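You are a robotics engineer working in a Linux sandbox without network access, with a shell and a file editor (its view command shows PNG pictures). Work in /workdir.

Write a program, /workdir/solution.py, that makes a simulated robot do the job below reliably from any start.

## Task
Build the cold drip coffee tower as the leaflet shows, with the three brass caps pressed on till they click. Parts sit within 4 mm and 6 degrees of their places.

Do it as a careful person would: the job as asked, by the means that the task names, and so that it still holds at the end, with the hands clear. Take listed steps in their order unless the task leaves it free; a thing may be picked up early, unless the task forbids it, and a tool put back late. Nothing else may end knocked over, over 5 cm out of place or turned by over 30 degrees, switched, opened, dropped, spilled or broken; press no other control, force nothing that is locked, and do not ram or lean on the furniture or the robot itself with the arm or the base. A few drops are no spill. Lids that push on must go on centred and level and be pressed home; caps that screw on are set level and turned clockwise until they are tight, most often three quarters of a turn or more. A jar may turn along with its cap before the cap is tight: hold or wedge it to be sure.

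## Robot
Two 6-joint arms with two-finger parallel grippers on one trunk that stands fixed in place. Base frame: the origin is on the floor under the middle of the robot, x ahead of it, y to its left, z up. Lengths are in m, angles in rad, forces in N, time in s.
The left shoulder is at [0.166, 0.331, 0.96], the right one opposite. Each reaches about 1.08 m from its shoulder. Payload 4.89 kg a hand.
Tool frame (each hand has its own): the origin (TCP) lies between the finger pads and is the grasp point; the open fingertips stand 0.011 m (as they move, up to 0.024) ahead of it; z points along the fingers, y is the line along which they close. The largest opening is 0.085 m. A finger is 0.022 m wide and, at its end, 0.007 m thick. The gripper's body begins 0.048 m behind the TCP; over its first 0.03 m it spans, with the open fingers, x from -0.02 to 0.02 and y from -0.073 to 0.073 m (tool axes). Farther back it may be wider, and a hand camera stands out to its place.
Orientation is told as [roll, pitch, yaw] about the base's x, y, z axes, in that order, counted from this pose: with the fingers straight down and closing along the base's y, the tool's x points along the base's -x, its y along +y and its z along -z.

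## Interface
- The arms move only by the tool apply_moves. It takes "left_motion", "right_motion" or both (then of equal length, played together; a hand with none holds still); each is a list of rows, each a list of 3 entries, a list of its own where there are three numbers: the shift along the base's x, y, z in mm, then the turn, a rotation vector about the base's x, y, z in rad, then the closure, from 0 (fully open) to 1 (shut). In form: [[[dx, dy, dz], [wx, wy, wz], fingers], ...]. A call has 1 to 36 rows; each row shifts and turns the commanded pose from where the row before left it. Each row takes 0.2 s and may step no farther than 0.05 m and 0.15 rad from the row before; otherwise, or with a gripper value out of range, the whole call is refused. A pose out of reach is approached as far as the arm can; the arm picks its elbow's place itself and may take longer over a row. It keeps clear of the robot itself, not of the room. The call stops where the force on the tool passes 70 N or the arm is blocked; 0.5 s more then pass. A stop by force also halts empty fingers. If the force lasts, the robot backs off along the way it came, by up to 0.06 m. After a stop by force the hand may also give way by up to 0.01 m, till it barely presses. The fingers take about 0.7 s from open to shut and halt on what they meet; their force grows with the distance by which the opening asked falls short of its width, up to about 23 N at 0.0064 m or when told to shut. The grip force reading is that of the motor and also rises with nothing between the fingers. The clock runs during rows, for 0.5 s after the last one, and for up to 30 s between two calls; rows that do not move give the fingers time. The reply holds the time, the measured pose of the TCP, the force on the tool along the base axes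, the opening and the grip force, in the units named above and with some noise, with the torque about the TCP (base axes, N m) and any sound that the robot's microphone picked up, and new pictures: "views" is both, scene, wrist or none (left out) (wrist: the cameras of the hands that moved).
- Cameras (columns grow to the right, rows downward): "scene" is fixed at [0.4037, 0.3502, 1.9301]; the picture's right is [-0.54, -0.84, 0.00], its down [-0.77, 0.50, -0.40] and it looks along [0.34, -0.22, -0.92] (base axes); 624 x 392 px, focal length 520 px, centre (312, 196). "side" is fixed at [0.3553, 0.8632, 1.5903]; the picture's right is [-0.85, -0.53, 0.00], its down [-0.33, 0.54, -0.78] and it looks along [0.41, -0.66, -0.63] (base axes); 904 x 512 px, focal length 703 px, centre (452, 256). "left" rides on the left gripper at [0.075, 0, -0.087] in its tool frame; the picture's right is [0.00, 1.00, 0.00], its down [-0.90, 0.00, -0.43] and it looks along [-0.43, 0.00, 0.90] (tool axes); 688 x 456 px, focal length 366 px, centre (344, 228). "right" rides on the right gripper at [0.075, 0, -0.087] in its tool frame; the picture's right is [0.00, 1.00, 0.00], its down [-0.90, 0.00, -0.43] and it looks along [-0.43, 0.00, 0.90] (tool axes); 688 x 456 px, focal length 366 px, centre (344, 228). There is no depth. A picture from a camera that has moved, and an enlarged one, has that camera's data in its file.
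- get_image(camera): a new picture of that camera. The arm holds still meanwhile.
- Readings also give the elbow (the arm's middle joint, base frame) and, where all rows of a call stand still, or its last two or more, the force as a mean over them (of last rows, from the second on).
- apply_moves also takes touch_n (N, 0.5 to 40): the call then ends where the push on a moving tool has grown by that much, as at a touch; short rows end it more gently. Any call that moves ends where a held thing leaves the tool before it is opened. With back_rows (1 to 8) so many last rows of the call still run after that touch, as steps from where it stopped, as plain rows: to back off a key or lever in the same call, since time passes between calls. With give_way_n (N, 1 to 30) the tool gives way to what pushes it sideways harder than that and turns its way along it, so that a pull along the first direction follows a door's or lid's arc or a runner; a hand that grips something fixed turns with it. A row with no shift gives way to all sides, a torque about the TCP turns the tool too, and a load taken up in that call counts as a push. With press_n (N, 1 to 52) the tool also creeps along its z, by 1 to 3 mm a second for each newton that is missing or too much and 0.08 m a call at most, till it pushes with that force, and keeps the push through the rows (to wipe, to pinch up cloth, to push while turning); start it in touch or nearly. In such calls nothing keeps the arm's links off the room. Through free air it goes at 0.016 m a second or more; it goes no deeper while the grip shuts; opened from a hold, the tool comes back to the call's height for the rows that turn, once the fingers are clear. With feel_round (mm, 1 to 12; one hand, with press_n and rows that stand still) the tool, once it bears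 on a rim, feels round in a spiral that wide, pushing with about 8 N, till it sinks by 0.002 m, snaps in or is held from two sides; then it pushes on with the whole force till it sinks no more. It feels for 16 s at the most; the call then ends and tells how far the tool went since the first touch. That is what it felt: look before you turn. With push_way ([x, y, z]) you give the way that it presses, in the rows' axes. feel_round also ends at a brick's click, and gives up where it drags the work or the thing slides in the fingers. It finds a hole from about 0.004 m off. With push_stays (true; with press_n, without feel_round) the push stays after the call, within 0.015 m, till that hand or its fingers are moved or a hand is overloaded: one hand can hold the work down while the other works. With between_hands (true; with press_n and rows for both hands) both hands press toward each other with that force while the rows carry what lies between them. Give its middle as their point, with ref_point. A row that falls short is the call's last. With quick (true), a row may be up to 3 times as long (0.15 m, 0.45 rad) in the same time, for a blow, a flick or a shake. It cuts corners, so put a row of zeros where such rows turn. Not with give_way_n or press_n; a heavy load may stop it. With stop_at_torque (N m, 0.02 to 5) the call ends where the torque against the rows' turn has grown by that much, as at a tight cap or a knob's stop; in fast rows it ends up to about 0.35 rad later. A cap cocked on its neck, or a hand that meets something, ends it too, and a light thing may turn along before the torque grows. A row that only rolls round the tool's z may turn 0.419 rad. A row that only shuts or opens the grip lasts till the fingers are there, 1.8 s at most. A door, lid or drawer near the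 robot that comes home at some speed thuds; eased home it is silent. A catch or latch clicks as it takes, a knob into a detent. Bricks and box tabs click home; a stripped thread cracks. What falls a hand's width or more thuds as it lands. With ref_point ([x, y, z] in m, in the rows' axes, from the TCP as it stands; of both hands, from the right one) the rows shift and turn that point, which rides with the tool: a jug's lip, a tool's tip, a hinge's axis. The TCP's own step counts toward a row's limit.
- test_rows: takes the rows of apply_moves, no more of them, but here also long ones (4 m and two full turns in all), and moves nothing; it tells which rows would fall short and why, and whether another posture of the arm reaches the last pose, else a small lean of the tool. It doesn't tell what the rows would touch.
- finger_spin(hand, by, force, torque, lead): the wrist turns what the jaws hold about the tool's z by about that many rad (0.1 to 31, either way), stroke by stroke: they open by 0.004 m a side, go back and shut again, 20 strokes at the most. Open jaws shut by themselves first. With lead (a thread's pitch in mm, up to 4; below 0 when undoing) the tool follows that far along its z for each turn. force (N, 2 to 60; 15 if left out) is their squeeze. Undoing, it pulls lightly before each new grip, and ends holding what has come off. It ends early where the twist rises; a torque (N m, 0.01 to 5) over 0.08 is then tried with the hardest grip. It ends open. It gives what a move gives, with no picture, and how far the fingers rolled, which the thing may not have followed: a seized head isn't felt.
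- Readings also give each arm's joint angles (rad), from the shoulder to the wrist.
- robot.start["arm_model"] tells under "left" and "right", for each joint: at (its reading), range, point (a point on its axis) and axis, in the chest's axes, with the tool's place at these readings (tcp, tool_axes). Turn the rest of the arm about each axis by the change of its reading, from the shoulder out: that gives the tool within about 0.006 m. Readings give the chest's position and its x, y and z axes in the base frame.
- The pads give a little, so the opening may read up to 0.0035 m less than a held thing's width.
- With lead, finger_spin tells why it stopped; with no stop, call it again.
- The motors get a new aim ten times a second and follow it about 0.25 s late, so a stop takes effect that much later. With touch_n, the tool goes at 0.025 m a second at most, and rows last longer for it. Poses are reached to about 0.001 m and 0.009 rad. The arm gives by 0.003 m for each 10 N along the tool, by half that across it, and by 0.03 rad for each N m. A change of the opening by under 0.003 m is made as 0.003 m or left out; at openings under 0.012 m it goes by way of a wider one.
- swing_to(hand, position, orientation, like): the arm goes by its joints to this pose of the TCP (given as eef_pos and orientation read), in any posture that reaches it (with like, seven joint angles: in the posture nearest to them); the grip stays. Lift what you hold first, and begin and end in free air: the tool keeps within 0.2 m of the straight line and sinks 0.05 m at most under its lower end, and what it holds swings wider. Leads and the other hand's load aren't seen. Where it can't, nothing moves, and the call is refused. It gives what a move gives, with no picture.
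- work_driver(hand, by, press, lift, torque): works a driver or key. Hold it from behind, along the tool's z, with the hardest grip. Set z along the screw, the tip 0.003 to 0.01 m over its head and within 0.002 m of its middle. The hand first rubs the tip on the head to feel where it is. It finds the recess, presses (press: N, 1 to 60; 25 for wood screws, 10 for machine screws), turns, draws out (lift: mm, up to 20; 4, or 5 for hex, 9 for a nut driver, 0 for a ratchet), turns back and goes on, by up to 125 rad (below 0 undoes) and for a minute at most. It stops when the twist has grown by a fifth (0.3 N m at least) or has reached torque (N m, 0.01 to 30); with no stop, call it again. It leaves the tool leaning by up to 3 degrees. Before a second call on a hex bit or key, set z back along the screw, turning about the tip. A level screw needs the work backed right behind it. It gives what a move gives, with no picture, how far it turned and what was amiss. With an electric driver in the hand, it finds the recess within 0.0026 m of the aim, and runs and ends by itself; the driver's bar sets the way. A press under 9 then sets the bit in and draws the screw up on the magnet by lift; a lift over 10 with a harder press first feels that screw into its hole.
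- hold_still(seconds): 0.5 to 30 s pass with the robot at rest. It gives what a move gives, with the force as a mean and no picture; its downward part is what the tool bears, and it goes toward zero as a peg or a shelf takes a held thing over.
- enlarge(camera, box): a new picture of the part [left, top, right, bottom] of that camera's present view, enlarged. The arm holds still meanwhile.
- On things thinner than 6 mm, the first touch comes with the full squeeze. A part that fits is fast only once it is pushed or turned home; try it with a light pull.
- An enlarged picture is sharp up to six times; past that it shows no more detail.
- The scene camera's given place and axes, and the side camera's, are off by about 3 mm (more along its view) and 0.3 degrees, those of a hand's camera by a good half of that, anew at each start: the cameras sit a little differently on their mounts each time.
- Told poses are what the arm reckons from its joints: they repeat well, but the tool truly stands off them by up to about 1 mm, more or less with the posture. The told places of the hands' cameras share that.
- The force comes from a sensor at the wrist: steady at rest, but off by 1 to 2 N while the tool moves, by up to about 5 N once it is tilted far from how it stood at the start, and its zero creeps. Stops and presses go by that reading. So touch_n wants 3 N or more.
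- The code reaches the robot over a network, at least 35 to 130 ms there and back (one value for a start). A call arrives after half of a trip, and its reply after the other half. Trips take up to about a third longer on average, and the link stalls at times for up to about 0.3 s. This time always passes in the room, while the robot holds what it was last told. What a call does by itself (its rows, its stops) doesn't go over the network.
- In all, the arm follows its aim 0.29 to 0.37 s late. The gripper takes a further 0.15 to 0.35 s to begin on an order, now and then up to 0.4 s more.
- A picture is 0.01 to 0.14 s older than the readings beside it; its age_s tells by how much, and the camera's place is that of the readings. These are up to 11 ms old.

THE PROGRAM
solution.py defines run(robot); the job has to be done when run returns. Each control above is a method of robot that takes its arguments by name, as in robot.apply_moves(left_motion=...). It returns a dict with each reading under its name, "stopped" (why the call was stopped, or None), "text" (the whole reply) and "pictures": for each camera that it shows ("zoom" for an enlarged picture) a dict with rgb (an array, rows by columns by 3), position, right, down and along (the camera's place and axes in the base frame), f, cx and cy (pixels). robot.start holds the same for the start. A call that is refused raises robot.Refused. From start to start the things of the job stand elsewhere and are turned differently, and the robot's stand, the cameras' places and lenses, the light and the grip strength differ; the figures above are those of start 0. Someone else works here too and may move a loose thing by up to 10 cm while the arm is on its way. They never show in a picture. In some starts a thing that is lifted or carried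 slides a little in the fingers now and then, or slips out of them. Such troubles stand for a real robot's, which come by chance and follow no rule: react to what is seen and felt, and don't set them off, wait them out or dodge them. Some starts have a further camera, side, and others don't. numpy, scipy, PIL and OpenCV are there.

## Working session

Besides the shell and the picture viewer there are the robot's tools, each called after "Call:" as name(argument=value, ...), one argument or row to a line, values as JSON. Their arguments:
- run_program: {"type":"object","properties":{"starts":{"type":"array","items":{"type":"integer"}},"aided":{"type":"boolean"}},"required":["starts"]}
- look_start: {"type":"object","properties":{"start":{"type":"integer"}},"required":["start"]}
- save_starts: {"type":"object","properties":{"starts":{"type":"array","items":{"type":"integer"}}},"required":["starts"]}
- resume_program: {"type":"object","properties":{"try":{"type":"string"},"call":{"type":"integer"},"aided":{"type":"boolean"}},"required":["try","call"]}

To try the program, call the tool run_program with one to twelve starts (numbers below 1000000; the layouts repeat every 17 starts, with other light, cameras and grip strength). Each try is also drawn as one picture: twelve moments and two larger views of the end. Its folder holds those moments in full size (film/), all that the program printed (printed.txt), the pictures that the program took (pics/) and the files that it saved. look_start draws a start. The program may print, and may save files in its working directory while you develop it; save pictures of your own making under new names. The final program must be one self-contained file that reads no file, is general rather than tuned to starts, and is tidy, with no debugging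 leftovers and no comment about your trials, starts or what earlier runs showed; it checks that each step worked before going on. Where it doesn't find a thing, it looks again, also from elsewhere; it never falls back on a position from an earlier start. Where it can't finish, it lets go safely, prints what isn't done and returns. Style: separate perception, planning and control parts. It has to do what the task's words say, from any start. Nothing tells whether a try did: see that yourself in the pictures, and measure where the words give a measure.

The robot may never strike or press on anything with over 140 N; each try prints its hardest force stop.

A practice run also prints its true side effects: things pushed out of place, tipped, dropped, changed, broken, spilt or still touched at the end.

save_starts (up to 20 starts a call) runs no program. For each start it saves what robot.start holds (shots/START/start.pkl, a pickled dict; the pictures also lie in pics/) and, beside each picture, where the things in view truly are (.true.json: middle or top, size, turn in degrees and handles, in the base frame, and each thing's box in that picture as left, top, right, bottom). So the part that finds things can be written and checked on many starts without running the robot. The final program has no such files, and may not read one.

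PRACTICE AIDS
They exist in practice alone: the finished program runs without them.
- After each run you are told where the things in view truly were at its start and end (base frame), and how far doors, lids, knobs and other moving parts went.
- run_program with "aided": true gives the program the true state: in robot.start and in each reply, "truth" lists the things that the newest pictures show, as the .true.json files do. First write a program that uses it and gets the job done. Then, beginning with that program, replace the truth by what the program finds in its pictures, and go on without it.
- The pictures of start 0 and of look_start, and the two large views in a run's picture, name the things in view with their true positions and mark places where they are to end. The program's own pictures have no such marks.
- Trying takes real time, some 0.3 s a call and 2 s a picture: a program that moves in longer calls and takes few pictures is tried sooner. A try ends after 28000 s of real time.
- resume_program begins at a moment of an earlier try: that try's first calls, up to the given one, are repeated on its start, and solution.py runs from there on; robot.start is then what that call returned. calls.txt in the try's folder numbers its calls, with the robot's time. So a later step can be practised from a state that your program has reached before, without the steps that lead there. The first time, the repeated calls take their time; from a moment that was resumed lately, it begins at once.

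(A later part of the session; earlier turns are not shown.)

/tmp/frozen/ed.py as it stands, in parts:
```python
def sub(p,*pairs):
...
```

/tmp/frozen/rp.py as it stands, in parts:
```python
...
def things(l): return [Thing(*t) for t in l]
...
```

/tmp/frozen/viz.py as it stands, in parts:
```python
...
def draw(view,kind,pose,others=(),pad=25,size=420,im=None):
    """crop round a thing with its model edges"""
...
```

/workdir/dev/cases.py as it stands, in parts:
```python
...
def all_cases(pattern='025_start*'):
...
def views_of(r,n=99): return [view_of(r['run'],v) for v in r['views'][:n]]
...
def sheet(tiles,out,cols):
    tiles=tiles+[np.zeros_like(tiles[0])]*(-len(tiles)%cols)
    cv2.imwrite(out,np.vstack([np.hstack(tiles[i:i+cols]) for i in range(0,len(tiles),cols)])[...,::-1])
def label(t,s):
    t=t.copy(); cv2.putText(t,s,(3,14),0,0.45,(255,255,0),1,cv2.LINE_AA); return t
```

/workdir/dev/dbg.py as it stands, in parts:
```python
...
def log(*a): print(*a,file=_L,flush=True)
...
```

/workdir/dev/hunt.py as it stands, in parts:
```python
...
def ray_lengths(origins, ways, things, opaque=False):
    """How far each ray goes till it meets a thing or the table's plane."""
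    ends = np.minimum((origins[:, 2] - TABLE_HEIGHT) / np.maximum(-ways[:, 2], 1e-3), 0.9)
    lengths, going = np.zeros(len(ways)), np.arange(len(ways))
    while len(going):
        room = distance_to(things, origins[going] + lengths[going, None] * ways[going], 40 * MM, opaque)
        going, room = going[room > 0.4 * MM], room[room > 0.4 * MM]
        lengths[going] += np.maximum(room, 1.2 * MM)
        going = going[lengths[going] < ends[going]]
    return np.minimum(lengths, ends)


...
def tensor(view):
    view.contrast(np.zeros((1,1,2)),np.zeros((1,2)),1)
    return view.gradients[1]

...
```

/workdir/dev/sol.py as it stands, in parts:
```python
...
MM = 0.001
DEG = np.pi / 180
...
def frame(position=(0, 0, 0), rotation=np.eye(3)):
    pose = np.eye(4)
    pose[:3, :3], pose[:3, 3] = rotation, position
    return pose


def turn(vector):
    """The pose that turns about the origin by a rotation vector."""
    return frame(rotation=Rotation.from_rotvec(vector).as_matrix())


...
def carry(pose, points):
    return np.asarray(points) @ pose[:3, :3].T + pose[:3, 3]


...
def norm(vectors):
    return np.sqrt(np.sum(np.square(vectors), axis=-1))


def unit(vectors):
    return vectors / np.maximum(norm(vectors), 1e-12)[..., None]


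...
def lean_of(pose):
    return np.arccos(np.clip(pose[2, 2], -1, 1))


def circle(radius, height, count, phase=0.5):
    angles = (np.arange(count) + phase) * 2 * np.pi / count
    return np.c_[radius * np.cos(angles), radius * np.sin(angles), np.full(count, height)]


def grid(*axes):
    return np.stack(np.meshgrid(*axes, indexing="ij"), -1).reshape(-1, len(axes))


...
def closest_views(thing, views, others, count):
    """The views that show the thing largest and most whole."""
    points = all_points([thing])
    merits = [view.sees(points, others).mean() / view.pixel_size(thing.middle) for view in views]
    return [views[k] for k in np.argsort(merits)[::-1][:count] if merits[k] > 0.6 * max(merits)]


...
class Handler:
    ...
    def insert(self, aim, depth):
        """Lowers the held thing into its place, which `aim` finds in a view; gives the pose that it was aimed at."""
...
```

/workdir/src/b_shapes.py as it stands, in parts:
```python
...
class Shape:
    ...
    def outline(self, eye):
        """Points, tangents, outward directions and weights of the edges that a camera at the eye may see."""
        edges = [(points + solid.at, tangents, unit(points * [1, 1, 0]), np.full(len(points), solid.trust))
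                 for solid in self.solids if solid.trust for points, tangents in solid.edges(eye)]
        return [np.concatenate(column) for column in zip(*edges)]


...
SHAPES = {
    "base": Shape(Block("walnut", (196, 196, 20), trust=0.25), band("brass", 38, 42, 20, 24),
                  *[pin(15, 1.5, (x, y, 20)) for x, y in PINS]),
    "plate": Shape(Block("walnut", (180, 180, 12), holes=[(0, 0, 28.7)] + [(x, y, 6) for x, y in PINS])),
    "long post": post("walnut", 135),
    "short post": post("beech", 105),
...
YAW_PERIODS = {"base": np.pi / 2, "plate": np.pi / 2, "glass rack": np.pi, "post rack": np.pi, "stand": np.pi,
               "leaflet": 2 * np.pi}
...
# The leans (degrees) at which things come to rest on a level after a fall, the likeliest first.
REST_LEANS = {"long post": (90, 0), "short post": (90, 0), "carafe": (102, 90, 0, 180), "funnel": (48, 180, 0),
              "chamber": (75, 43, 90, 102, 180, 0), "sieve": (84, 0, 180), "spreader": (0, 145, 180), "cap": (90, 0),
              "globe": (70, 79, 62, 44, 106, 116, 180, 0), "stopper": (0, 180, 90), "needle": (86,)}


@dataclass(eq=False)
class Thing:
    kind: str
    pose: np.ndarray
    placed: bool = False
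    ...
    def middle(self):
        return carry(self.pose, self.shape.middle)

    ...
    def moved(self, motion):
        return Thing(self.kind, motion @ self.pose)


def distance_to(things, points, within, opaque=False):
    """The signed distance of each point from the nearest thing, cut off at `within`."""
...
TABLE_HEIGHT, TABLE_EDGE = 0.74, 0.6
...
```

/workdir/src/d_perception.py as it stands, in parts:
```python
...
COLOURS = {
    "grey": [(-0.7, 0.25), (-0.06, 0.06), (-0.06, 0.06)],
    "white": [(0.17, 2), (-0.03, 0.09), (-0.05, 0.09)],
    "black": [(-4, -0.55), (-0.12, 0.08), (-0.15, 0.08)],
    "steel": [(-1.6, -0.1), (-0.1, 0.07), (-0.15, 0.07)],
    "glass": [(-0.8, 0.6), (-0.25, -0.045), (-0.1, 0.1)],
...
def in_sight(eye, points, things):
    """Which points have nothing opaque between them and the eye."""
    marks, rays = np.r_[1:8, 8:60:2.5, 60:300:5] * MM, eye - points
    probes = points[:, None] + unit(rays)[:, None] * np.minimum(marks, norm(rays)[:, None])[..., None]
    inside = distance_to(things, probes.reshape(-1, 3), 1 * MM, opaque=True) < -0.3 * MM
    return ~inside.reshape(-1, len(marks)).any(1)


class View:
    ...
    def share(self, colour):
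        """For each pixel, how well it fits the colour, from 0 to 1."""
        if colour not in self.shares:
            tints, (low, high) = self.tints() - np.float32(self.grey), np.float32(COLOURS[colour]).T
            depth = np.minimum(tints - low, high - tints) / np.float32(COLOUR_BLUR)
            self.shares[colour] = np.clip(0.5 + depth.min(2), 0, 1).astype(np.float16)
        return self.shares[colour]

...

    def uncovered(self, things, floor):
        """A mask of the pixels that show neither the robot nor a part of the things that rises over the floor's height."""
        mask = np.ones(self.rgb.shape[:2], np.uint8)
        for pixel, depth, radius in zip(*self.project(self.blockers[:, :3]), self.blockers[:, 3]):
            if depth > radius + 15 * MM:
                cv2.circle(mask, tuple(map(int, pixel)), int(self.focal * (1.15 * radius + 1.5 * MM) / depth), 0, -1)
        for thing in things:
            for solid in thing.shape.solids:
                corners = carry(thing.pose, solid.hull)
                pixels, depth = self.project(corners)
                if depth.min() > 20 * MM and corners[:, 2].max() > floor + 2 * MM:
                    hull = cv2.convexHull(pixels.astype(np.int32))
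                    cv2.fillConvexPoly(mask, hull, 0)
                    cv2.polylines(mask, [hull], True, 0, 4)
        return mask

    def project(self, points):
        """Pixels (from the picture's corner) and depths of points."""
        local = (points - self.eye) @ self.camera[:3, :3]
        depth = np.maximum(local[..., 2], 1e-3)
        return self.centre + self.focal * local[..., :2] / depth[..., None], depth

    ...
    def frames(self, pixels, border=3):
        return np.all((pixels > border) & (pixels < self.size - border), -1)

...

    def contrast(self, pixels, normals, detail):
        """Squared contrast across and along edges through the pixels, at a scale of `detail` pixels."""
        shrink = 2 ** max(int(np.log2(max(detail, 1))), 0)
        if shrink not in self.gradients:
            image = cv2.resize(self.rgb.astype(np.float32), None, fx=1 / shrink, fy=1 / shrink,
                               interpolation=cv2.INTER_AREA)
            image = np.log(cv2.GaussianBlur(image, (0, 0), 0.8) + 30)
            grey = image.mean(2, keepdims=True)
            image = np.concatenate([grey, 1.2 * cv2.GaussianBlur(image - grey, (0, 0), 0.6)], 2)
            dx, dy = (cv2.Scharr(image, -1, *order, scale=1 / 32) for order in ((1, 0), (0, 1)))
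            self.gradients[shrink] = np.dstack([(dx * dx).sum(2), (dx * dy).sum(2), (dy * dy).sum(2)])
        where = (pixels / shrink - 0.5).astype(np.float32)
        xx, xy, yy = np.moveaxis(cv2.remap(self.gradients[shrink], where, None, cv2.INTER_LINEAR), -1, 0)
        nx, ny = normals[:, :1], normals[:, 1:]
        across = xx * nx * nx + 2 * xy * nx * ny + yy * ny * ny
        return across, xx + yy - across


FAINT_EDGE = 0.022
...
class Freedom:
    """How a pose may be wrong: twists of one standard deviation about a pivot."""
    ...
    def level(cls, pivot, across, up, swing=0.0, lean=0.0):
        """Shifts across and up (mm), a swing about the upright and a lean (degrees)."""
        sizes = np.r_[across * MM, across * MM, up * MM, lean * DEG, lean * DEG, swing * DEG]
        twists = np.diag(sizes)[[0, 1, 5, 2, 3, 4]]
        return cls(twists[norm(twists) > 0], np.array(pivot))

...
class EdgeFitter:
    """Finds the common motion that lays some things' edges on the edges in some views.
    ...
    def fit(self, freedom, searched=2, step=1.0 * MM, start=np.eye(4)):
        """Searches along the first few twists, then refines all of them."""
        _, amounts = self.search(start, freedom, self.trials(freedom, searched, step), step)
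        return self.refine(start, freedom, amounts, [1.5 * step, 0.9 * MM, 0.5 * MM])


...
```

```bash
cd /workdir && cp -r src /tmp/src_025 && cat dev/build.py && cat > src/e_hunting.py <<'E'


def ray_lengths(origins, ways, things, opaque=False):
    """How far each ray goes till it meets a thing or the table's plane."""
    ends = np.minimum((origins[:, 2] - TABLE_HEIGHT) / np.maximum(-ways[:, 2], 1e-3), 0.9)
    lengths, going = np.zeros(len(ways)), np.arange(len(ways))
    while len(going):
        room = distance_to(things, origins[going] + lengths[going, None] * ways[going], 40 * MM, opaque)
        going, room = going[room > 0.4 * MM], room[room > 0.4 * MM]
        lengths[going] += np.maximum(room, 1.2 * MM)
        going = going[lengths[going] < ends[going]]
    return np.minimum(lengths, ends)


class Terrain:
    """The heights of what a falling thing may land on.

    Its layers: under the racks and plates, and over all; then both again with widened holes and without thin things.
    """

    CORNER, CELL, CELLS = np.float32([0.48, -0.78]), np.float32(3 * MM), np.array([260, 520])

    def __init__(self, things):
        cells = self.CORNER + self.CELL * (grid(*map(np.arange, self.CELLS)) + 0.5)
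        origins = np.vstack([np.c_[cells, np.full(len(cells), TABLE_HEIGHT + ceiling)] for ceiling in (0.05, 0.5)])
        tops = origins[:, 2] - ray_lengths(origins, np.tile(-Z, (len(origins), 1)), things)
        tops = np.float32(tops).reshape(-1, *self.CELLS)
        self.layers = np.concatenate([tops, ndimage.minimum_filter(tops, (1, 3, 3))])

    def under(self, points, layers):
        cells = np.clip(((points[..., :2] - self.CORNER) / self.CELL).astype(int), 0, self.CELLS - 1)
        return self.layers[layers, cells[..., 0], cells[..., 1]]


def spread_out(points, count):
    """So many of the points, as far from each other as may be."""
    kept, away = [], norm(points) + 1
    for _ in range(min(count, len(points))):
        kept.append(np.argmax(away))
        away = np.minimum(away, norm(points - points[kept[-1]]))
    return points[kept]


def drawn_evenly(weights, count):
    return np.searchsorted(np.cumsum(weights), (np.arange(count) + 0.5) / count * weights.sum())


class Template:
    """How a kind of thing looks from a direction in its x-z plane, as points about its middle.

    The points on edges come first, with their tangents; then follow points of its colours.
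    """

    RANGE = 0.28

    def __init__(self, kind, slant, count):
        shape, itself = SHAPES[kind], [Thing(kind, np.eye(4))]
        toward = carry(turn(Y * slant * DEG), Z)
        eye = shape.middle + self.RANGE * toward
        points, tangents, _, weights = shape.outline(eye)
        weights = weights * in_sight(eye, points, itself)
        # Edges that lie on each other in the picture count as one.
        flat, normals = (points - eye) / ((points - eye) @ toward)[:, None], unit(np.cross(points - eye, tangents))
        alike = np.exp(-(norm(flat[:, None] - flat) * self.RANGE / (2.5 * MM)) ** 2) * (normals @ normals.T) ** 8
        weights = weights ** 2 / (alike @ weights + 1e-9)
        on_edges = drawn_evenly(weights, count)
        self.length, self.tangents, self.colours, points = weights.sum(), np.float32(tangents[on_edges]), [], [points[on_edges]]
        for solid in shape.solids:
            seen = in_sight(eye, solid.skin(), itself)
            if seen.any():
                points.append(solid.skin()[drawn_evenly(seen, count // 4)])
                self.colours += [list(COLOURS).index(solid.colour)] * (count // 4)
        self.points = np.float32(np.vstack(points) - shape.middle)


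template = cache(Template)


class Clues:
    """What a view shows beyond the known things, as planes at half size: edges by their direction, then colours.

    The planes come in several spreads (pixels), and tell by how much a place stands out.
    """

    DIRECTIONS, SPREADS = 8, (5, 2, 1)

    def __init__(self, view, known):
        self.view, self.size = view, view.size // 2
        clear = 1 - view.robot_mask()
        self.depths = self.halved(self.known_depths(known) * clear, cv2.INTER_NEAREST) + np.float32(6 * MM)
        self.depths[[0, -1]] = self.depths[:, [0, -1]] = 0
        edges = [plane * clear for plane in self.strange_edges(known)]
        colours = [np.float32(view.share(colour)) * clear * (1 - view.mask(known, colour)) for colour in COLOURS]
        self.planes = {}
        for spread in self.SPREADS:
            lines = [self.widened(plane, spread, spread) for plane in edges]
            areas = [self.widened(plane, spread // 2, spread) for plane in colours]
            self.planes[spread] = np.float16([plane - cv2.blur(plane, (25, 25)) - 0.03 for plane in lines]
                                             + [(plane - plane.mean() - 0.1) * (1 - plane.mean()) ** 4 for plane in areas])

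    def halved(self, plane, interpolation=cv2.INTER_AREA):
        return cv2.resize(plane, tuple(self.size), interpolation=interpolation)

    def widened(self, plane, radius, blur):
        disc = cv2.getStructuringElement(cv2.MORPH_ELLIPSE, (2 * radius + 1,) * 2)
        return self.halved(cv2.GaussianBlur(cv2.dilate(plane, disc), (0, 0), blur / 2))

    def known_depths(self, known):
        view = self.view
        rows, columns = (np.arange(2, size, 4) for size in view.size[::-1])
        rays = np.c_[(grid(rows, columns)[:, ::-1] - view.centre) / view.focal, np.ones(len(rows) * len(columns))]
        lengths = ray_lengths(np.tile(view.eye, (len(rays), 1)), unit(rays) @ view.camera[:3, :3].T, known, opaque=True)
        depths = cv2.dilate(np.float32(lengths / norm(rays)).reshape(len(rows), -1), np.ones((2, 2)))
        return cv2.resize(depths, tuple(view.size), interpolation=cv2.INTER_NEAREST)

    def strange_edges(self, known):
        """For each direction of their normals, how clear the edges are that belong to no known thing."""
        view, dashes = self.view, np.zeros((0, 2, 2))
        for _, points, directions, _ in EdgeFitter(known, [view]).edges(np.eye(4)):
            dashes = view.project(points[:, None] + directions[:, :1] * [[-5 * MM], [5 * MM]])[0]
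        runs, (xx, xy, yy) = unit(dashes[:, 1] - dashes[:, 0]), cv2.split(view.tensor(1))
        for angle in np.arange(self.DIRECTIONS) * np.pi / self.DIRECTIONS:
            nx, ny = np.float32([np.cos(angle), np.sin(angle)])
            across = xx * nx * nx + 2 * xy * nx * ny + yy * ny * ny
            plane = np.maximum(4 * across - 3 * (xx + yy), 0) / (xx + yy + FAINT_EDGE ** 2)
            cv2.polylines(plane, list(np.int32(dashes[np.abs(runs @ [nx, ny]) < 0.5])), False, 0, 5)
            yield plane

    def match(self, look, middles, axes, spread):
        """How well a template fits at each of these places in the camera's frame, and the share of it that is seen."""
        count, (width, height) = len(look.tangents), map(int, self.size)
        x, y, z = axes.transpose(1, 0, 2) @ look.points.T + middles.T[..., None]
        tx, ty, tz = axes.transpose(1, 0, 2) @ look.tangents.T
        x, y = x / z, y / z
        columns, rows = (np.clip((self.view.focal * slope + float(centre)) / 2, 0, size - 1).astype(np.int32)
                         for slope, centre, size in zip((x, y), self.view.centre, (width, height)))
        cells = rows * width + columns
        seen = self.depths.take(cells) > z
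        turns = cv2.phase(tx - x[:, :count] * tz, ty - y[:, :count] * tz) / np.pi + 0.5
        cells[:, :count] += (turns * self.DIRECTIONS + 0.5).astype(np.int32) % self.DIRECTIONS * width * height
        cells[:, count:] += (self.DIRECTIONS + np.int32(look.colours)) * width * height
        values = np.float32(self.planes[spread].take(cells)) * seen
        return values[:, :count].mean(1) + 0.5 * values[:, count:].mean(1), seen.mean(1)

    def rate(self, kind, middles, axes, spread, count):
        """The evidence for a thing at each of these places, and the share of it that would be seen."""
        view, rating = self.view, np.zeros((2, len(middles)))
        pixels, depths = view.project(middles)
        framed = view.frames(pixels, -10) & (depths > SHAPES[kind].radius / 2 + 0.05)
        middles, axes = np.float32((middles - view.eye) @ view.camera[:3, :3]), np.float32(view.camera[:3, :3].T @ axes)
        slants = np.zeros(len(middles), int)
        if kind not in YAW_PERIODS:
            toward, along = -unit(middles), axes[..., 2]
            slants = 6 * np.round(np.arccos(np.clip(np.sum(toward * along, 1), -1, 1)) / (6 * DEG)).astype(int)
            across = unit(np.cross(along, toward))
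            axes = np.stack([np.cross(across, along), across, along], -1)
        for slant in np.unique(slants[framed]):
            look, chosen = template(kind, slant, count), np.flatnonzero(framed & (slants == slant))
            for rows in np.array_split(chosen, len(chosen) * count // 100000 + 1):
                rating[:, rows] = self.match(look, middles[rows], axes[rows], spread)
            nearness = np.minimum(Template.RANGE / depths[chosen], 1.3)
            rating[0, chosen] *= (look.length / template(kind, 48, count).length) ** 0.85 * nearness ** 0.5
        return rating


class Hunt:
    """Looks through ever more views for a lost thing, which may lie anyhow and on anything.

    A guess is a row of six: the thing's middle, the level rotation vector that tips it, and its spin.
    """

    # Stage by stage: how many guesses are kept, the clues' spread, and the sizes (mm) of the changes that are tried.
    STAGES = [(300, 5, (4, 3)), (100, 2, (3, 2, 1.5)), (25, 1, (2, 1.5, 1, 0.7, 0.5))]

    def __init__(self, kind, known):
        self.kind, self.shape, self.known, self.terrain = kind, SHAPES[kind], known, Terrain(known)
        self.leans, self.lever = np.array(REST_LEANS[kind]) * DEG, 0.6 * self.shape.radius
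        self.chance, self.clues, self.guesses = np.random.default_rng(0), [], np.zeros((0, 6))

    @staticmethod
    def axes(guesses):
        return (Rotation.from_rotvec(guesses[:, 3:] * [1, 1, 0]) * Rotation.from_rotvec(guesses[:, 3:] * Z)).as_matrix()

    def thing(self, guess):
        return Thing(self.kind, frame(guess[:3], self.axes(guess[None])[0]) @ frame(-self.shape.middle))

    def scattered(self, view, count):
        """Guesses all over what the view shows, each let down onto the terrain."""
        chance, is_round = self.chance, self.kind not in YAW_PERIODS
        places = chance.uniform((TABLE_EDGE, -0.68, 0), (1.15, 0.68, 0), (4 * count, 3))
        layers = chance.integers(len(self.terrain.layers), size=len(places))
        places[:, 2] = self.terrain.under(places, layers) + 15 * MM
        shown = np.flatnonzero(view.frames(view.project(places)[0], -10) & (norm(places - view.eye) < 0.5))[:count]
        places, layers, count = places[shown] * [1, 1, 0], layers[shown], len(shown)
        propped = np.arccos(chance.uniform(-0.6, 1, count)) if is_round else chance.exponential(12 * DEG, count)
        leans = np.where(chance.random(count) < 0.5, chance.choice(self.leans, count), propped)
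        ways, spins = chance.uniform(0, 2 * np.pi, (2, count))
        guesses = np.c_[places, leans * np.cos(ways), leans * np.sin(ways), spins]
        skin = spread_out(self.shape.skin - self.shape.middle, 40)
        for rows in np.array_split(np.arange(count), count // 4000 + 1):
            points = np.float32(skin @ self.axes(guesses[rows]).transpose(0, 2, 1) + places[rows, None])
            guesses[rows, 2] = (self.terrain.under(points, layers[rows, None]) - points[..., 2]).max(1, initial=0)
        return guesses

    def scores(self, guesses, clues, spread, count):
        """The evidence for the guesses, a little less for those that would have to be propped up."""
        axes = self.axes(guesses)
        propped = np.minimum(np.abs(norm(guesses[:, 3:5])[:, None] - self.leans).min(1) / (6 * DEG), 1)
        return sum(each.rate(self.kind, guesses[:, :3], axes, spread, count)[0] for each in clues) * (1 - 0.15 * propped)

    def misfits(self, guesses):
        """By how much the guesses float, or cut into what is known."""
        points = (self.shape.skin - self.shape.middle) @ self.axes(guesses).transpose(0, 2, 1) + guesses[:, None, :3]
        room = distance_to(self.known, points.reshape(-1, 3), 20 * MM).reshape(points.shape[:2])
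        return np.maximum(np.abs(np.minimum(room, points[..., 2] - TABLE_HEIGHT).min(1) - 0.5 * MM) - 2.5 * MM, 0)

    def best_distinct(self, guesses, scores, count):
        guesses, kept = guesses[np.argsort(-scores)[:60 * count]], []
        axes = self.axes(guesses)
        marks = np.c_[guesses[:, :3], self.lever * axes[..., 2], self.lever * axes[..., 0] * (self.kind in YAW_PERIODS)]
        while len(guesses) and len(kept) < count:
            kept.append(guesses[0])
            others = norm(marks - marks[0]) > 8 * MM
            guesses, marks = guesses[others], marks[others]
        return np.array(kept)

    def improved(self, guesses, spread, size):
        """For each guess the best of some chance changes, and its score.  Half of the changes keep its lean."""
        rows, tries = np.arange(len(guesses))[:, None], min(12000 // len(guesses), 500)
        changes = self.chance.normal(0, size, (len(guesses), tries, 6)) * self.chance.uniform(0.3, 1, (tries, 1))
        sight = unit(guesses[:, None, :3] - self.clues[-1].view.eye)
        changes[..., :3] += 2 * sight * np.sum(changes[..., :3] * sight, -1, keepdims=True)
        changes[..., 3:] /= self.lever
        changes[:, 0] = 0
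        trials = guesses[:, None] + changes
        trials[:, ::2, 3:5] = unit(trials[:, ::2, 3:5]) * norm(guesses[:, None, None, 3:5])
        scores = self.scores(trials.reshape(-1, 6), self.clues, spread, 128 if spread == 1 else 64).reshape(-1, tries)
        leaders = np.c_[np.argsort(-scores, 1)[:, :4], 0 * rows]
        trials, scores = trials[rows, leaders], scores[rows, leaders]
        scores -= 20 * self.misfits(trials.reshape(-1, 6)).reshape(scores.shape)
        return trials[rows[:, 0], scores.argmax(1)], scores.max(1)

    def add(self, view):
        """Takes a further view into account; the guesses are then sorted, the best first."""
        self.clues.append(Clues(view, self.known))
        fresh = self.scattered(view, 600000)
        fresh = fresh[np.argsort(-self.scores(fresh, self.clues[-1:], 5, 24))[:20000]]
        guesses = np.vstack([self.guesses, fresh])
        if len(guesses):
            scores = self.scores(guesses, self.clues, 5, 64)
            for count, spread, sizes in self.STAGES:
                guesses = self.best_distinct(guesses, scores, count)
                for size in sizes:
                    guesses, scores = self.improved(guesses, spread, size * MM)
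            self.guesses = self.best_distinct(guesses, scores, len(guesses))

    def ratings(self, guess):
        """For each view, the evidence for the guess and the share of the thing that it would see."""
        return np.hstack([each.rate(self.kind, guess[None, :3], self.axes(guess[None]), 1, 128) for each in self.clues])
E
cd dev && python - <<'E'
from ed import sub
sub('src/d_perception.py',
(("    def uncovered(self","    def project(self"),'''    def robot_mask(self):
        mask = np.zeros(self.rgb.shape[:2], np.uint8)
        for pixel, depth, radius in zip(*self.project(self.blockers[:, :3]), self.blockers[:, 3]):
            if depth > radius + 15 * MM:
                cv2.circle(mask, tuple(map(int, pixel)), int(self.focal * (1.15 * radius + 1.5 * MM) / depth), 1, -1)
        return mask

    def mask(self, things, colour=None, floor=0.0):
        """The pixels of the things' solids that have this colour, if one is named, and rise over the floor's height."""
        mask = np.zeros(self.rgb.shape[:2], np.uint8)
        for thing in things:
            for solid in thing.shape.solids:
                corners = carry(thing.pose, solid.hull)
                pixels, depth = self.project(corners)
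                if colour in (None, solid.colour) and depth.min() > 20 * MM and corners[:, 2].max() > floor + 2 * MM:
                    hull = cv2.convexHull(pixels.astype(np.int32))
                    cv2.fillConvexPoly(mask, hull, 1)
                    cv2.polylines(mask, [hull], True, 1, 4)
        return mask

    def uncovered(self, things, floor=0.0):
        return 1 - (self.robot_mask() | self.mask(things, floor=floor))

'''),
(("    def contrast(self","        nx, ny = normals"),'''    def tensor(self, shrink):
        """The products of the gradients, summed over brightness and colour, in the picture shrunk by this factor."""
        if shrink not in self.gradients:
            image = cv2.resize(self.rgb.astype(np.float32), None, fx=1 / shrink, fy=1 / shrink,
                               interpolation=cv2.INTER_AREA)
            image = np.log(cv2.GaussianBlur(image, (0, 0), 0.8) + 30)
            grey = image.mean(2, keepdims=True)
            image = np.concatenate([grey, 1.2 * cv2.GaussianBlur(image - grey, (0, 0), 0.6)], 2)
            dx, dy = (cv2.Scharr(image, -1, *order, scale=1 / 32) for order in ((1, 0), (0, 1)))
            self.gradients[shrink] = np.dstack([(dx * dx).sum(2), (dx * dy).sum(2), (dy * dy).sum(2)])
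        return self.gradients[shrink]

    def contrast(self, pixels, normals, detail):
        """Squared contrast across and along edges through the pixels, at a scale of `detail` pixels."""
        shrink = 2 ** max(int(np.log2(max(detail, 1))), 0)
        where = (pixels / shrink - 0.5).astype(np.float32)
        xx, xy, yy = np.moveaxis(cv2.remap(self.tensor(shrink), where, None, cv2.INTER_LINEAR), -1, 0)
'''))
sub('src/b_shapes.py',(("REST_LEANS = {","\n\n@dataclass(eq=False)\nclass Thing"),'''REST_LEANS = {"long post": (90, 0), "short post": (90, 0), "carafe": (102, 90, 0, 180), "funnel": (48, 180, 0),
              "chamber": (75, 102, 60, 180, 0), "sieve": (85, 0, 180), "spreader": (0, 145, 180), "cap": (90, 0),
              "globe": (68, 80, 110, 180, 0), "stopper": (0, 180, 90), "needle": (86, 0), "plate": (0,), "base": (0,)}
'''))
E
cd .. && python dev/build.py dev/dbg.py && cat > /tmp/c5.py <<'E'
import sys,time; sys.path.insert(0,'/workdir/dev')
from cases import *
np.set_printoptions(precision=0,suppress=True,linewidth=200)
C={r['id']:r for r in all_cases()}; tiles=[]
ids=list(C); 
ids=ids[int(sys.argv[1][1])::2] if sys.argv[1][0]=='h' else sys.argv[1:]
for i in ids:
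    r=C[i]; kind=r['kind']
    V=views_of(r); known=things(r['things'])
    if kind=='base': known=[t for t in known if norm((t.middle-[.84,.06,0])[:2])>.12]
    if r['true']: c=np.array(r['true']['centre']); tilt=r['true']['tilt']
    elif r['found']: th=Thing(*r['found'][0]); c=th.middle; tilt=round(lean_of(th.pose)/DEG)
    else: c=np.zeros(3); tilt=-1
    t0=time.time(); h=Hunt(kind,known)
    for v in V: h.add(v)
    g=h.guesses; far=[x for x in g if norm(x[:3]-g[0,:3])>.05]
    def desc(x):
        a,b=h.ratings(x); k=b>.25
        return ' '.join('%.0f(%.0f)'%(100*p,10*q) for p,q in zip(a[k],b[k]))
    th=h.thing(g[0]); e=(th.middle-c)/MM
    close=closest_views(th,V,known,3)
    f=EdgeFitter([th],close,known).fit(Freedom.level(th.middle,1.5,1.5,2,2),0,1.2*MM); t2=th.moved(f.motion)
    print(i,kind,len(V),'e',e if tilt>=0 else th.middle/MM,'lean %.0f/%d'%(lean_of(th.pose)/DEG,tilt),'|',desc(g[0]),'| fit',(t2.middle-c)/MM,'%.0f sup %.2f'%(lean_of(t2.pose)/DEG,f.support),'| rival',desc(far[0]) if far else '','t%.0f'%(time.time()-t0),flush=True)
    if norm(e)>5 or sys.argv[1][0]!='h': tiles.append(label(draw((close or V)[0],kind,t2.pose,known,size=250),f'{i} {kind}'))
if tiles: sheet(tiles,'/tmp/o%s.png'%(sys.argv[1][1] if sys.argv[1][0]=='h' else ''),6)
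E
export OMP_NUM_THREADS=1; python /tmp/c5.py 6/178 16/320 0/135 1/39
```

```text
import glob,sys
src=''.join(open(f).read() for f in sorted(glob.glob('/workdir/src/*.py')))
open('/workdir/dev/sol.py','w').write(src)
extra=''.join('\n\n'+open(f).read() for f in sys.argv[1:])
open('/workdir/solution.py','w').write(src.rstrip('\n')+'\n'+extra) if (len(sys.argv)>1 or 'def run(' in src) else None
6/178 plate 3 e [-1.  0. -0.] lean 8/7 | 65(9) 33(5) 62(10) | fit [-1.  1. -0.] 7 sup 0.92 | rival  t18
16/320 plate 1 e [ 0.  0. -2.] lean 0/0 | 80(10) | fit [-0.  0. -1.] 0 sup 0.95 | rival 49(7) t5
0/135 long post 1 e [-0. -1. -2.] lean 91/90 | 73(10) | fit [ 0. -1. -2.] 90 sup 0.83 | rival 27(10) t6
1/39 carafe 10 e [ 1.  0. -1.] lean 25/25 | 62(10) 33(5) | fit [ 0.  1. -2.] 25 sup 0.66 | rival 17(5) 16(4) t48
```

```bash
cd /workdir; export OMP_NUM_THREADS=1; (timeout 1500 python /tmp/c5.py h0 > /tmp/a.out 2>&1 & timeout 1500 python /tmp/c5.py h1 > /tmp/b.out 2>&1; wait) & sleep 575; cat /tmp/a.out /tmp/b.out | cut -c1-170
```

```text
0/37 carafe 10 e [ 0. -1. -1.] lean 16/15 | 63(10) | fit [ 0. -1. -1.] 16 sup 0.71 | rival 17(9) 20(9) 5(6) t52
0/241 spreader 1 e [ 1.  0. -0.] lean 0/0 | 95(10) | fit [ 1. -0. -0.] 0 sup 0.85 | rival  t7
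0/336 short post 1 e [ 4.  1. -4.] lean 94/99 | 79(10) | fit [ 3.  1. -4.] 95 sup 0.67 | rival  t7
1/39 carafe 10 e [ 1.  0. -1.] lean 25/25 | 62(10) 33(5) | fit [ 0.  1. -2.] 25 sup 0.66 | rival 17(5) 16(4) t48
2/39 carafe 1 e [ 1.  0. -2.] lean 0/0 | 73(10) | fit [ 1. -0. -1.] 0 sup 0.64 | rival  t5
2/187 chamber 1 e [ 2. -1. -1.] lean 0/0 | 63(10) | fit [ 2. -1. -1.] 0 sup 0.73 | rival  t7
2/268 short post 1 e [ 2. -1. -2.] lean 0/0 | 93(10) | fit [ 2. -1. -2.] 1 sup 0.81 | rival  t4
2/452 globe 7 e [ 1. -0. -2.] lean 68/68 | 45(10) | fit [ 1. -1. -1.] 68 sup 0.42 | rival 5(4) 4(7) 5(5) 2(6) t37
4/77 funnel 10 e [ 0.  1. -0.] lean 0/0 | 27(10) 3(3) 11(4) | fit [0. 1. 0.] 1 sup 0.59 | rival 4(6) 8(5) 10(4) 20(7) t57
4/231 short post 4 e [-0.  1. -2.] lean 90/90 | 45(6) 93(10) | fit [-0.  1. -1.] 90 sup 0.77 | rival 22(8) 47(6) t22
4/349 cap 2 e [ 1. -0. -5.] lean 90/90 | 88(7) 135(10) | fit [ 1. -0. -4.] 90 sup 0.73 | rival  t10
4/421 cap 1 e [ 5. -4. -0.] lean 129/90 | 132(10) | fit [ 6. -4. -0.] 129 sup 0.48 | rival  t6
6/54 funnel 9 e [ -4.  10. -61.] lean 48/0 | 24(9) 13(9) 8(5) 7(10) | fit [ -4.   9. -62.] 48 sup 0.20 | rival 1(3) 23(6) t48
6/178 plate 3 e [-1.  0. -0.] lean 8/7 | 65(9) 33(5) 62(10) | fit [-1.  1. -0.] 7 sup 0.92 | rival  t17
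6/239 chamber 9 e [ 189. -277. -119.] lean 75/23 | 4(5) 10(7) | fit [ 188. -276. -118.] 75 sup 0.19 | rival 15(7) t48
6/389 cap 1 e [2. 1. 1.] lean 150/90 | 127(10) | fit [2. 0. 0.] 150 sup 0.50 | rival 50(10) t6
6/510 stopper 1 e [-1.  0. -1.] lean 0/0 | 92(10) | fit [-1.  1. -0.] 1 sup 0.68 | rival  t7
7/37 carafe 1 e [ 0.  1. -2.] lean 0/0 | 76(10) | fit [ 1.  1. -2.] 0 sup 0.70 | rival  t6
8/55 funnel 1 e [5. 0. 2.] lean 0/0 | 38(10) | fit [ 4. -0.  2.] 0 sup 0.71 | rival 26(9) t6
9/54 funnel 10 e [-66. 379. -28.] lean 180/9 | -2(6) 17(8) 13(10) | fit [-66. 379. -28.] 180 sup 0.20 | rival 17(9) -0(10) 5(10) 4(8) t55
9/291 cap 10 e [1075. -219.  804.] lean 89/-1 | 37(8) 19(8) | fit [1077. -220.  803.] 89 sup 0.57 | rival 36(7) 20(6) t45
9/397 globe 1 e [ 5. -0. -1.] lean 68/68 | 46(10) | fit [ 4.  0. -1.] 68 sup 0.46 | rival 40(10) t5
12/39 carafe 1 e [-0.  0. -2.] lean 0/0 | 73(10) | fit [ 0. -0. -1.] 0 sup 0.70 | rival  t5
12/163 long post 1 e [ 0. -0. -2.] lean 0/0 | 73(10) | fit [ 0. -0. -2.] 0 sup 0.78 | rival 42(10) t5
12/283 short post 1 e [-1. -1. -3.] lean 90/90 | 75(10) | fit [-1. -1. -3.] 91 sup 0.71 | rival  t5
13/37 carafe 10 e [ 0. -1. -2.] lean 16/16 | 67(10) 23(4) | fit [ 0. -1. -2.] 16 sup 0.60 | rival 5(5) 7(4) 16(5) 10(6) t45
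13/292 cap 1 e [ 1.  2. -4.] lean 90/90 | 134(10) | fit [ 1.  2. -4.] 90 sup 0.74 | rival  t4
0/135 long post 1 e [-0. -1. -2.] lean 91/90 | 73(10) | fit [ 0. -1. -2.] 90 sup 0.83 | rival 27(10) t6
0/281 short post 1 e [ 2. -1. -4.] lean 90/98 | 69(10) | fit [ 1. -1. -4.] 91 sup 0.65 | rival  t7
0/358 base 10 e [ 0. -2. -1.] lean 0/0 | 19(9) 38(6) 12(10) 30(5) | fit [ 0. -1. -1.] 0 sup 0.40 | rival 34(9) t57
1/98 long post 10 e [-0.  0. -1.] lean 90/90 | 78(10) 35(8) 24(4) 19(3) | fit [ 0.  0. -1.] 89 sup 0.80 | rival 31(7) 10(9) 16(3) 12(3) t46
2/97 long post 1 e [ 0. -0. -1.] lean 0/0 | 81(10) | fit [ 0. -0. -1.] 0 sup 0.74 | rival 47(10) t5
2/225 sieve 10 e [ 1. -1.  1.] lean 85/85 | 52(10) 47(10) 47(10) | fit [ 1. -1.  1.] 84 sup 0.69 | rival 15(6) 19(10) 19(7) 5(10) t43
2/322 short post 1 e [ 1. -0. -1.] lean 0/0 | 93(10) | fit [ 1.  0. -1.] 0 sup 0.88 | rival 51(10) t6
4/37 carafe 1 e [ 1. -0. -2.] lean 0/0 | 74(10) | fit [ 1.  0. -2.] 0 sup 0.71 | rival  t9
4/190 chamber 9 e [ 1.  0. -1.] lean 25/26 | 35(9) 29(8) 22(8) | fit [ 0.  0. -0.] 26 sup 0.58 | rival 19(10) t53
4/289 short post 3 e [-1.  1. -1.] lean 90/90 | 41(5) 43(7) 66(7) | fit [-0.  0. -1.] 90 sup 0.81 | rival 34(9) 11(5) 12(4) t16
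4/376 cap 10 e [ 940. -246.  815.] lean 152/-1 | 41(9) 23(8) 38(10) 19(8) | fit [ 940. -248.  815.] 150 sup 0.27 | rival 16(5) 81(10) -19(10) t50
4/463 globe 3 e [ 1.  1. -1.] lean 68/69 | 23(6) 43(10) | fit [ 0.  1. -1.] 68 sup 0.43 | rival  t23
6/85 cap 1 e [ 2.  0. -4.] lean 90/90 | 108(10) | fit [ 1.  0. -4.] 90 sup 0.63 | rival 88(10) t4
6/215 chamber 1 e [ 0.  1. -2.] lean 100/102 | 48(10) | fit [ 0.  0. -3.] 101 sup 0.63 | rival  t5
6/299 short post 1 e [ 1. -0. -3.] lean 90/90 | 77(10) | fit [ 1.  0. -2.] 91 sup 0.79 | rival  t5
6/470 globe 1 e [19.  9. 11.] lean 66/0 | 29(9) | fit [19.  9. 11.] 66 sup 0.19 | rival 27(9) t5
6/551 needle 1 e [1. 1. 0.] lean 86/87 | 80(10) | fit [ 0.  1. -0.] 85 sup 0.71 | rival  t6
7/92 long post 10 e [-0.  0. -0.] lean 0/0 | 71(10) 28(3) 38(4) | fit [-0. -0. -0.] 0 sup 0.86 | rival 43(10) t53
8/127 long post 10 e [-2.  3. -1.] lean 91/90 | 36(8) 33(8) | fit [-3.  3. -1.] 91 sup 0.34 | rival 23(10) 20(4) t56
9/166 chamber 9 e [-0. -0. -1.] lean 60/60 | 17(5) 37(9) 53(9) 36(9) 34(9) 0(4) 32(9) | fit [-0. -0. -1.] 60 sup 0.68 | rival 21(10) t47
9/357 cap 1 e [ 2.  0. -2.] lean 90/90 | 116(10) | fit [ 1. -0. -3.] 91 sup 0.72 | rival 52(10) t5
9/402 globe 10 e [-0. -0. -1.] lean 28/28 | 4(5) 39(10) 34(10) 34(9) 52(10) 19(6) 29(10) 25(9) | fit [-0. -0. -1.] 28 sup 0.65 | rival 4(5) 15(8) 19(8) 17(8) 14(7) 9(8) 1
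```

```bash
cd /workdir; sleep 100; tail -n +28 /tmp/a.out | cut -c1-170; tail -n +23 /tmp/b.out | cut -c1-170; grep -h "didn't arrive\|no free way\|refused" runs/02[2-5]*/log.txt | cut -c1-150 | sed 's/#[0-9]*//' | sort | uniq -c
```

```text
13/421 globe 2 e [ 0. -0. -1.] lean 69/68 | 39(10) | fit [ 0. -0. -1.] 68 sup 0.47 | rival 16(10) t9
15/55 funnel 10 e [ 0. -0. -1.] lean 0/0 | 25(10) 1(3) 9(3) 28(5) 31(7) | fit [ 1. -0. -0.] 1 sup 0.62 | rival 4(8) 2(4) 19(4) 20(5) t45
15/652 spreader 1 e [ 1. -1. -2.] lean 0/0 | 88(10) | fit [ 0. -1. -1.] 0 sup 0.82 | rival  t4
15/848 cap 1 e [ 4.  5. -7.] lean 90/0 | 98(10) | fit [ 4.  4. -8.] 89 sup 0.40 | rival  t4
15/990 stopper 1 e [ 2. -1. -3.] lean 0/0 | 88(10) | fit [ 1. -1. -2.] 1 sup 0.78 | rival  t4
16/152 chamber 1 e [ 1.  0. -2.] lean 0/0 | 63(10) | fit [ 1. -0. -2.] 0 sup 0.81 | rival  t5
16/281 short post 1 e [ 1.  0. -0.] lean 0/0 | 86(10) | fit [ 1.  0. -0.] 0 sup 0.88 | rival 43(10) t5
16/415 cap 1 e [ 2.  1. -3.] lean 90/90 | 118(10) | fit [ 1.  2. -4.] 89 sup 0.61 | rival 32(10) t5
12/82 funnel 10 e [-0.  0.  0.] lean 48/48 | 39(10) 32(10) 18(5) 18(4) | fit [-0.  0.  0.] 48 sup 0.67 | rival 10(9) 10(5) 21(10) 7(3) t47
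12/240 sieve 10 e [ 142. -295.   -1.] lean 85/85 | 11(8) 14(7) 20(10) 7(8) | fit [ 142. -296.   -1.] 86 sup 0.19 | rival 11(5) 14(7) 7(6) 10(6) t42
12/493 stopper 10 e [-175.  255.  753.] lean 49/180 | 17(10) 7(4) 28(10) 13(9) | fit [-175.  254.  754.] 50 sup 0.44 | rival 54(10) t35
13/152 chamber 1 e [ 1. -0. -1.] lean 75/75 | 26(6) | fit [ 0. -0. -1.] 75 sup 0.56 | rival 18(10) t4
13/403 globe 6 e [ 1.  0. -0.] lean 68/68 | 25(10) 30(5) 35(10) 26(8) | fit [ 1.  0. -0.] 68 sup 0.55 | rival 8(6) 12(9) 17(7) 18(9) t26
      1   !!  the left hand didn't arrive (stopped in row 18 (left hand): the held thing left the tool; the commanded pose is now the measured one)
      2   !!  the left hand didn't arrive (stopped in row 6 (left hand): the held thing left the tool; the commanded pose is now the measured one)
      2   !!  the right hand didn't arrive (None)
      1   !!  the right hand didn't arrive (stopped in row 10 (right hand): the force on the tool changed by as much as was asked; the commanded pose now l
      1   !!  the right hand didn't arrive (stopped in row 13 (right hand): the held thing left the tool; the commanded pose is now the measured one)
      1   !!  the right hand didn't arrive (stopped in row 16 (right hand): the held thing left the tool; the commanded pose is now the measured one)
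      1   !!  the right hand didn't arrive (stopped in row 19 (right hand): the held thing left the tool; the commanded pose is now the measured one)
      1   !!  the right hand didn't arrive (stopped in row 26 (right hand): the held thing left the tool; the commanded pose is now the measured one)
      2   !!  the right hand didn't arrive (stopped in row 5 (right hand): the held thing left the tool; the commanded pose is now the measured one)
      1   !!  the right hand didn't arrive (stopped in row 6 (right hand): the held thing left the tool; the commanded pose is now the measured one)
```

```bash
cd /workdir; grep -n -B8 "didn't arrive (None)" runs/025_start{4,16}/log.txt | cut -c1-210 | head -70
```

```text
runs/025_start4/log.txt-313-      pre c0.09 right52 globe 1 d [1.2 1.3 0. ] w0.0 sup 0.58 n 0 lean 0.0 err [0.6 0.9 0. ] tilt 0
runs/025_start4/log.txt-314-      grasp right53 globe 1 d [-0.2 -0.   0. ] w0.0 sup 0.53 n 320 lean 0.0 err [0.4 0.8 0. ] tilt 0
runs/025_start4/log.txt-315-    shut #450 52.4 28.8
runs/025_start4/log.txt-316-      fit_illusion right53 globe 1 d [ 0.2  0.  -0.2] w0.0 sup 0.55 n 320 lean 0.0 err [ 0.6  0.9 -0.2] tilt 0
runs/025_start4/log.txt-317-      hand right54 globe 1 d [ 0.1 -0.5 -0.2] w0.2 sup 0.54 n 314 lean 0.2 err [ 0.7  1.  -0.1] tilt 0
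runs/025_start4/log.txt-318-  DROP globe row 21 31 [ 874.4  -36.8 1158.5] lean 0
runs/025_start4/log.txt-319-    shut #456 0.0 22.9
runs/025_start4/log.txt-320-  !! #456 harness drop
runs/025_start4/log.txt:321:  !! #459 the right hand didn't arrive (None)
--
runs/025_start16/log.txt-317-      pre c0.09 right45 globe 1 d [0.9 0.6 0. ] w0.0 sup 0.61 n 0 lean 0.0 err [ 0.3 -0.6  0. ] tilt 0
runs/025_start16/log.txt-318-      grasp right46 globe 1 d [-0.1 -0.1  0. ] w0.0 sup 0.55 n 319 lean 0.0 err [ 0.2 -0.6  0. ] tilt 0
runs/025_start16/log.txt-319-    shut #442 51.8 30.7
runs/025_start16/log.txt-320-      fit_illusion right46 globe 1 d [ 0.4  0.1 -0.4] w0.0 sup 0.56 n 319 lean 0.0 err [ 0.6 -0.5 -0.4] tilt 0
runs/025_start16/log.txt-321-      hand right47 globe 1 d [ 0.1 -0.3 -0.2] w0.1 sup 0.55 n 309 lean 0.1 err [ 0.8 -0.5 -0.4] tilt 0
runs/025_start16/log.txt-322-  DROP globe row 25 33 [ 833.6   62.1 1168.6] lean 0
runs/025_start16/log.txt-323-    shut #448 0.0 24.9
runs/025_start16/log.txt-324-  !! #448 harness drop
runs/025_start16/log.txt:325:  !! #451 the right hand didn't arrive (None)
```

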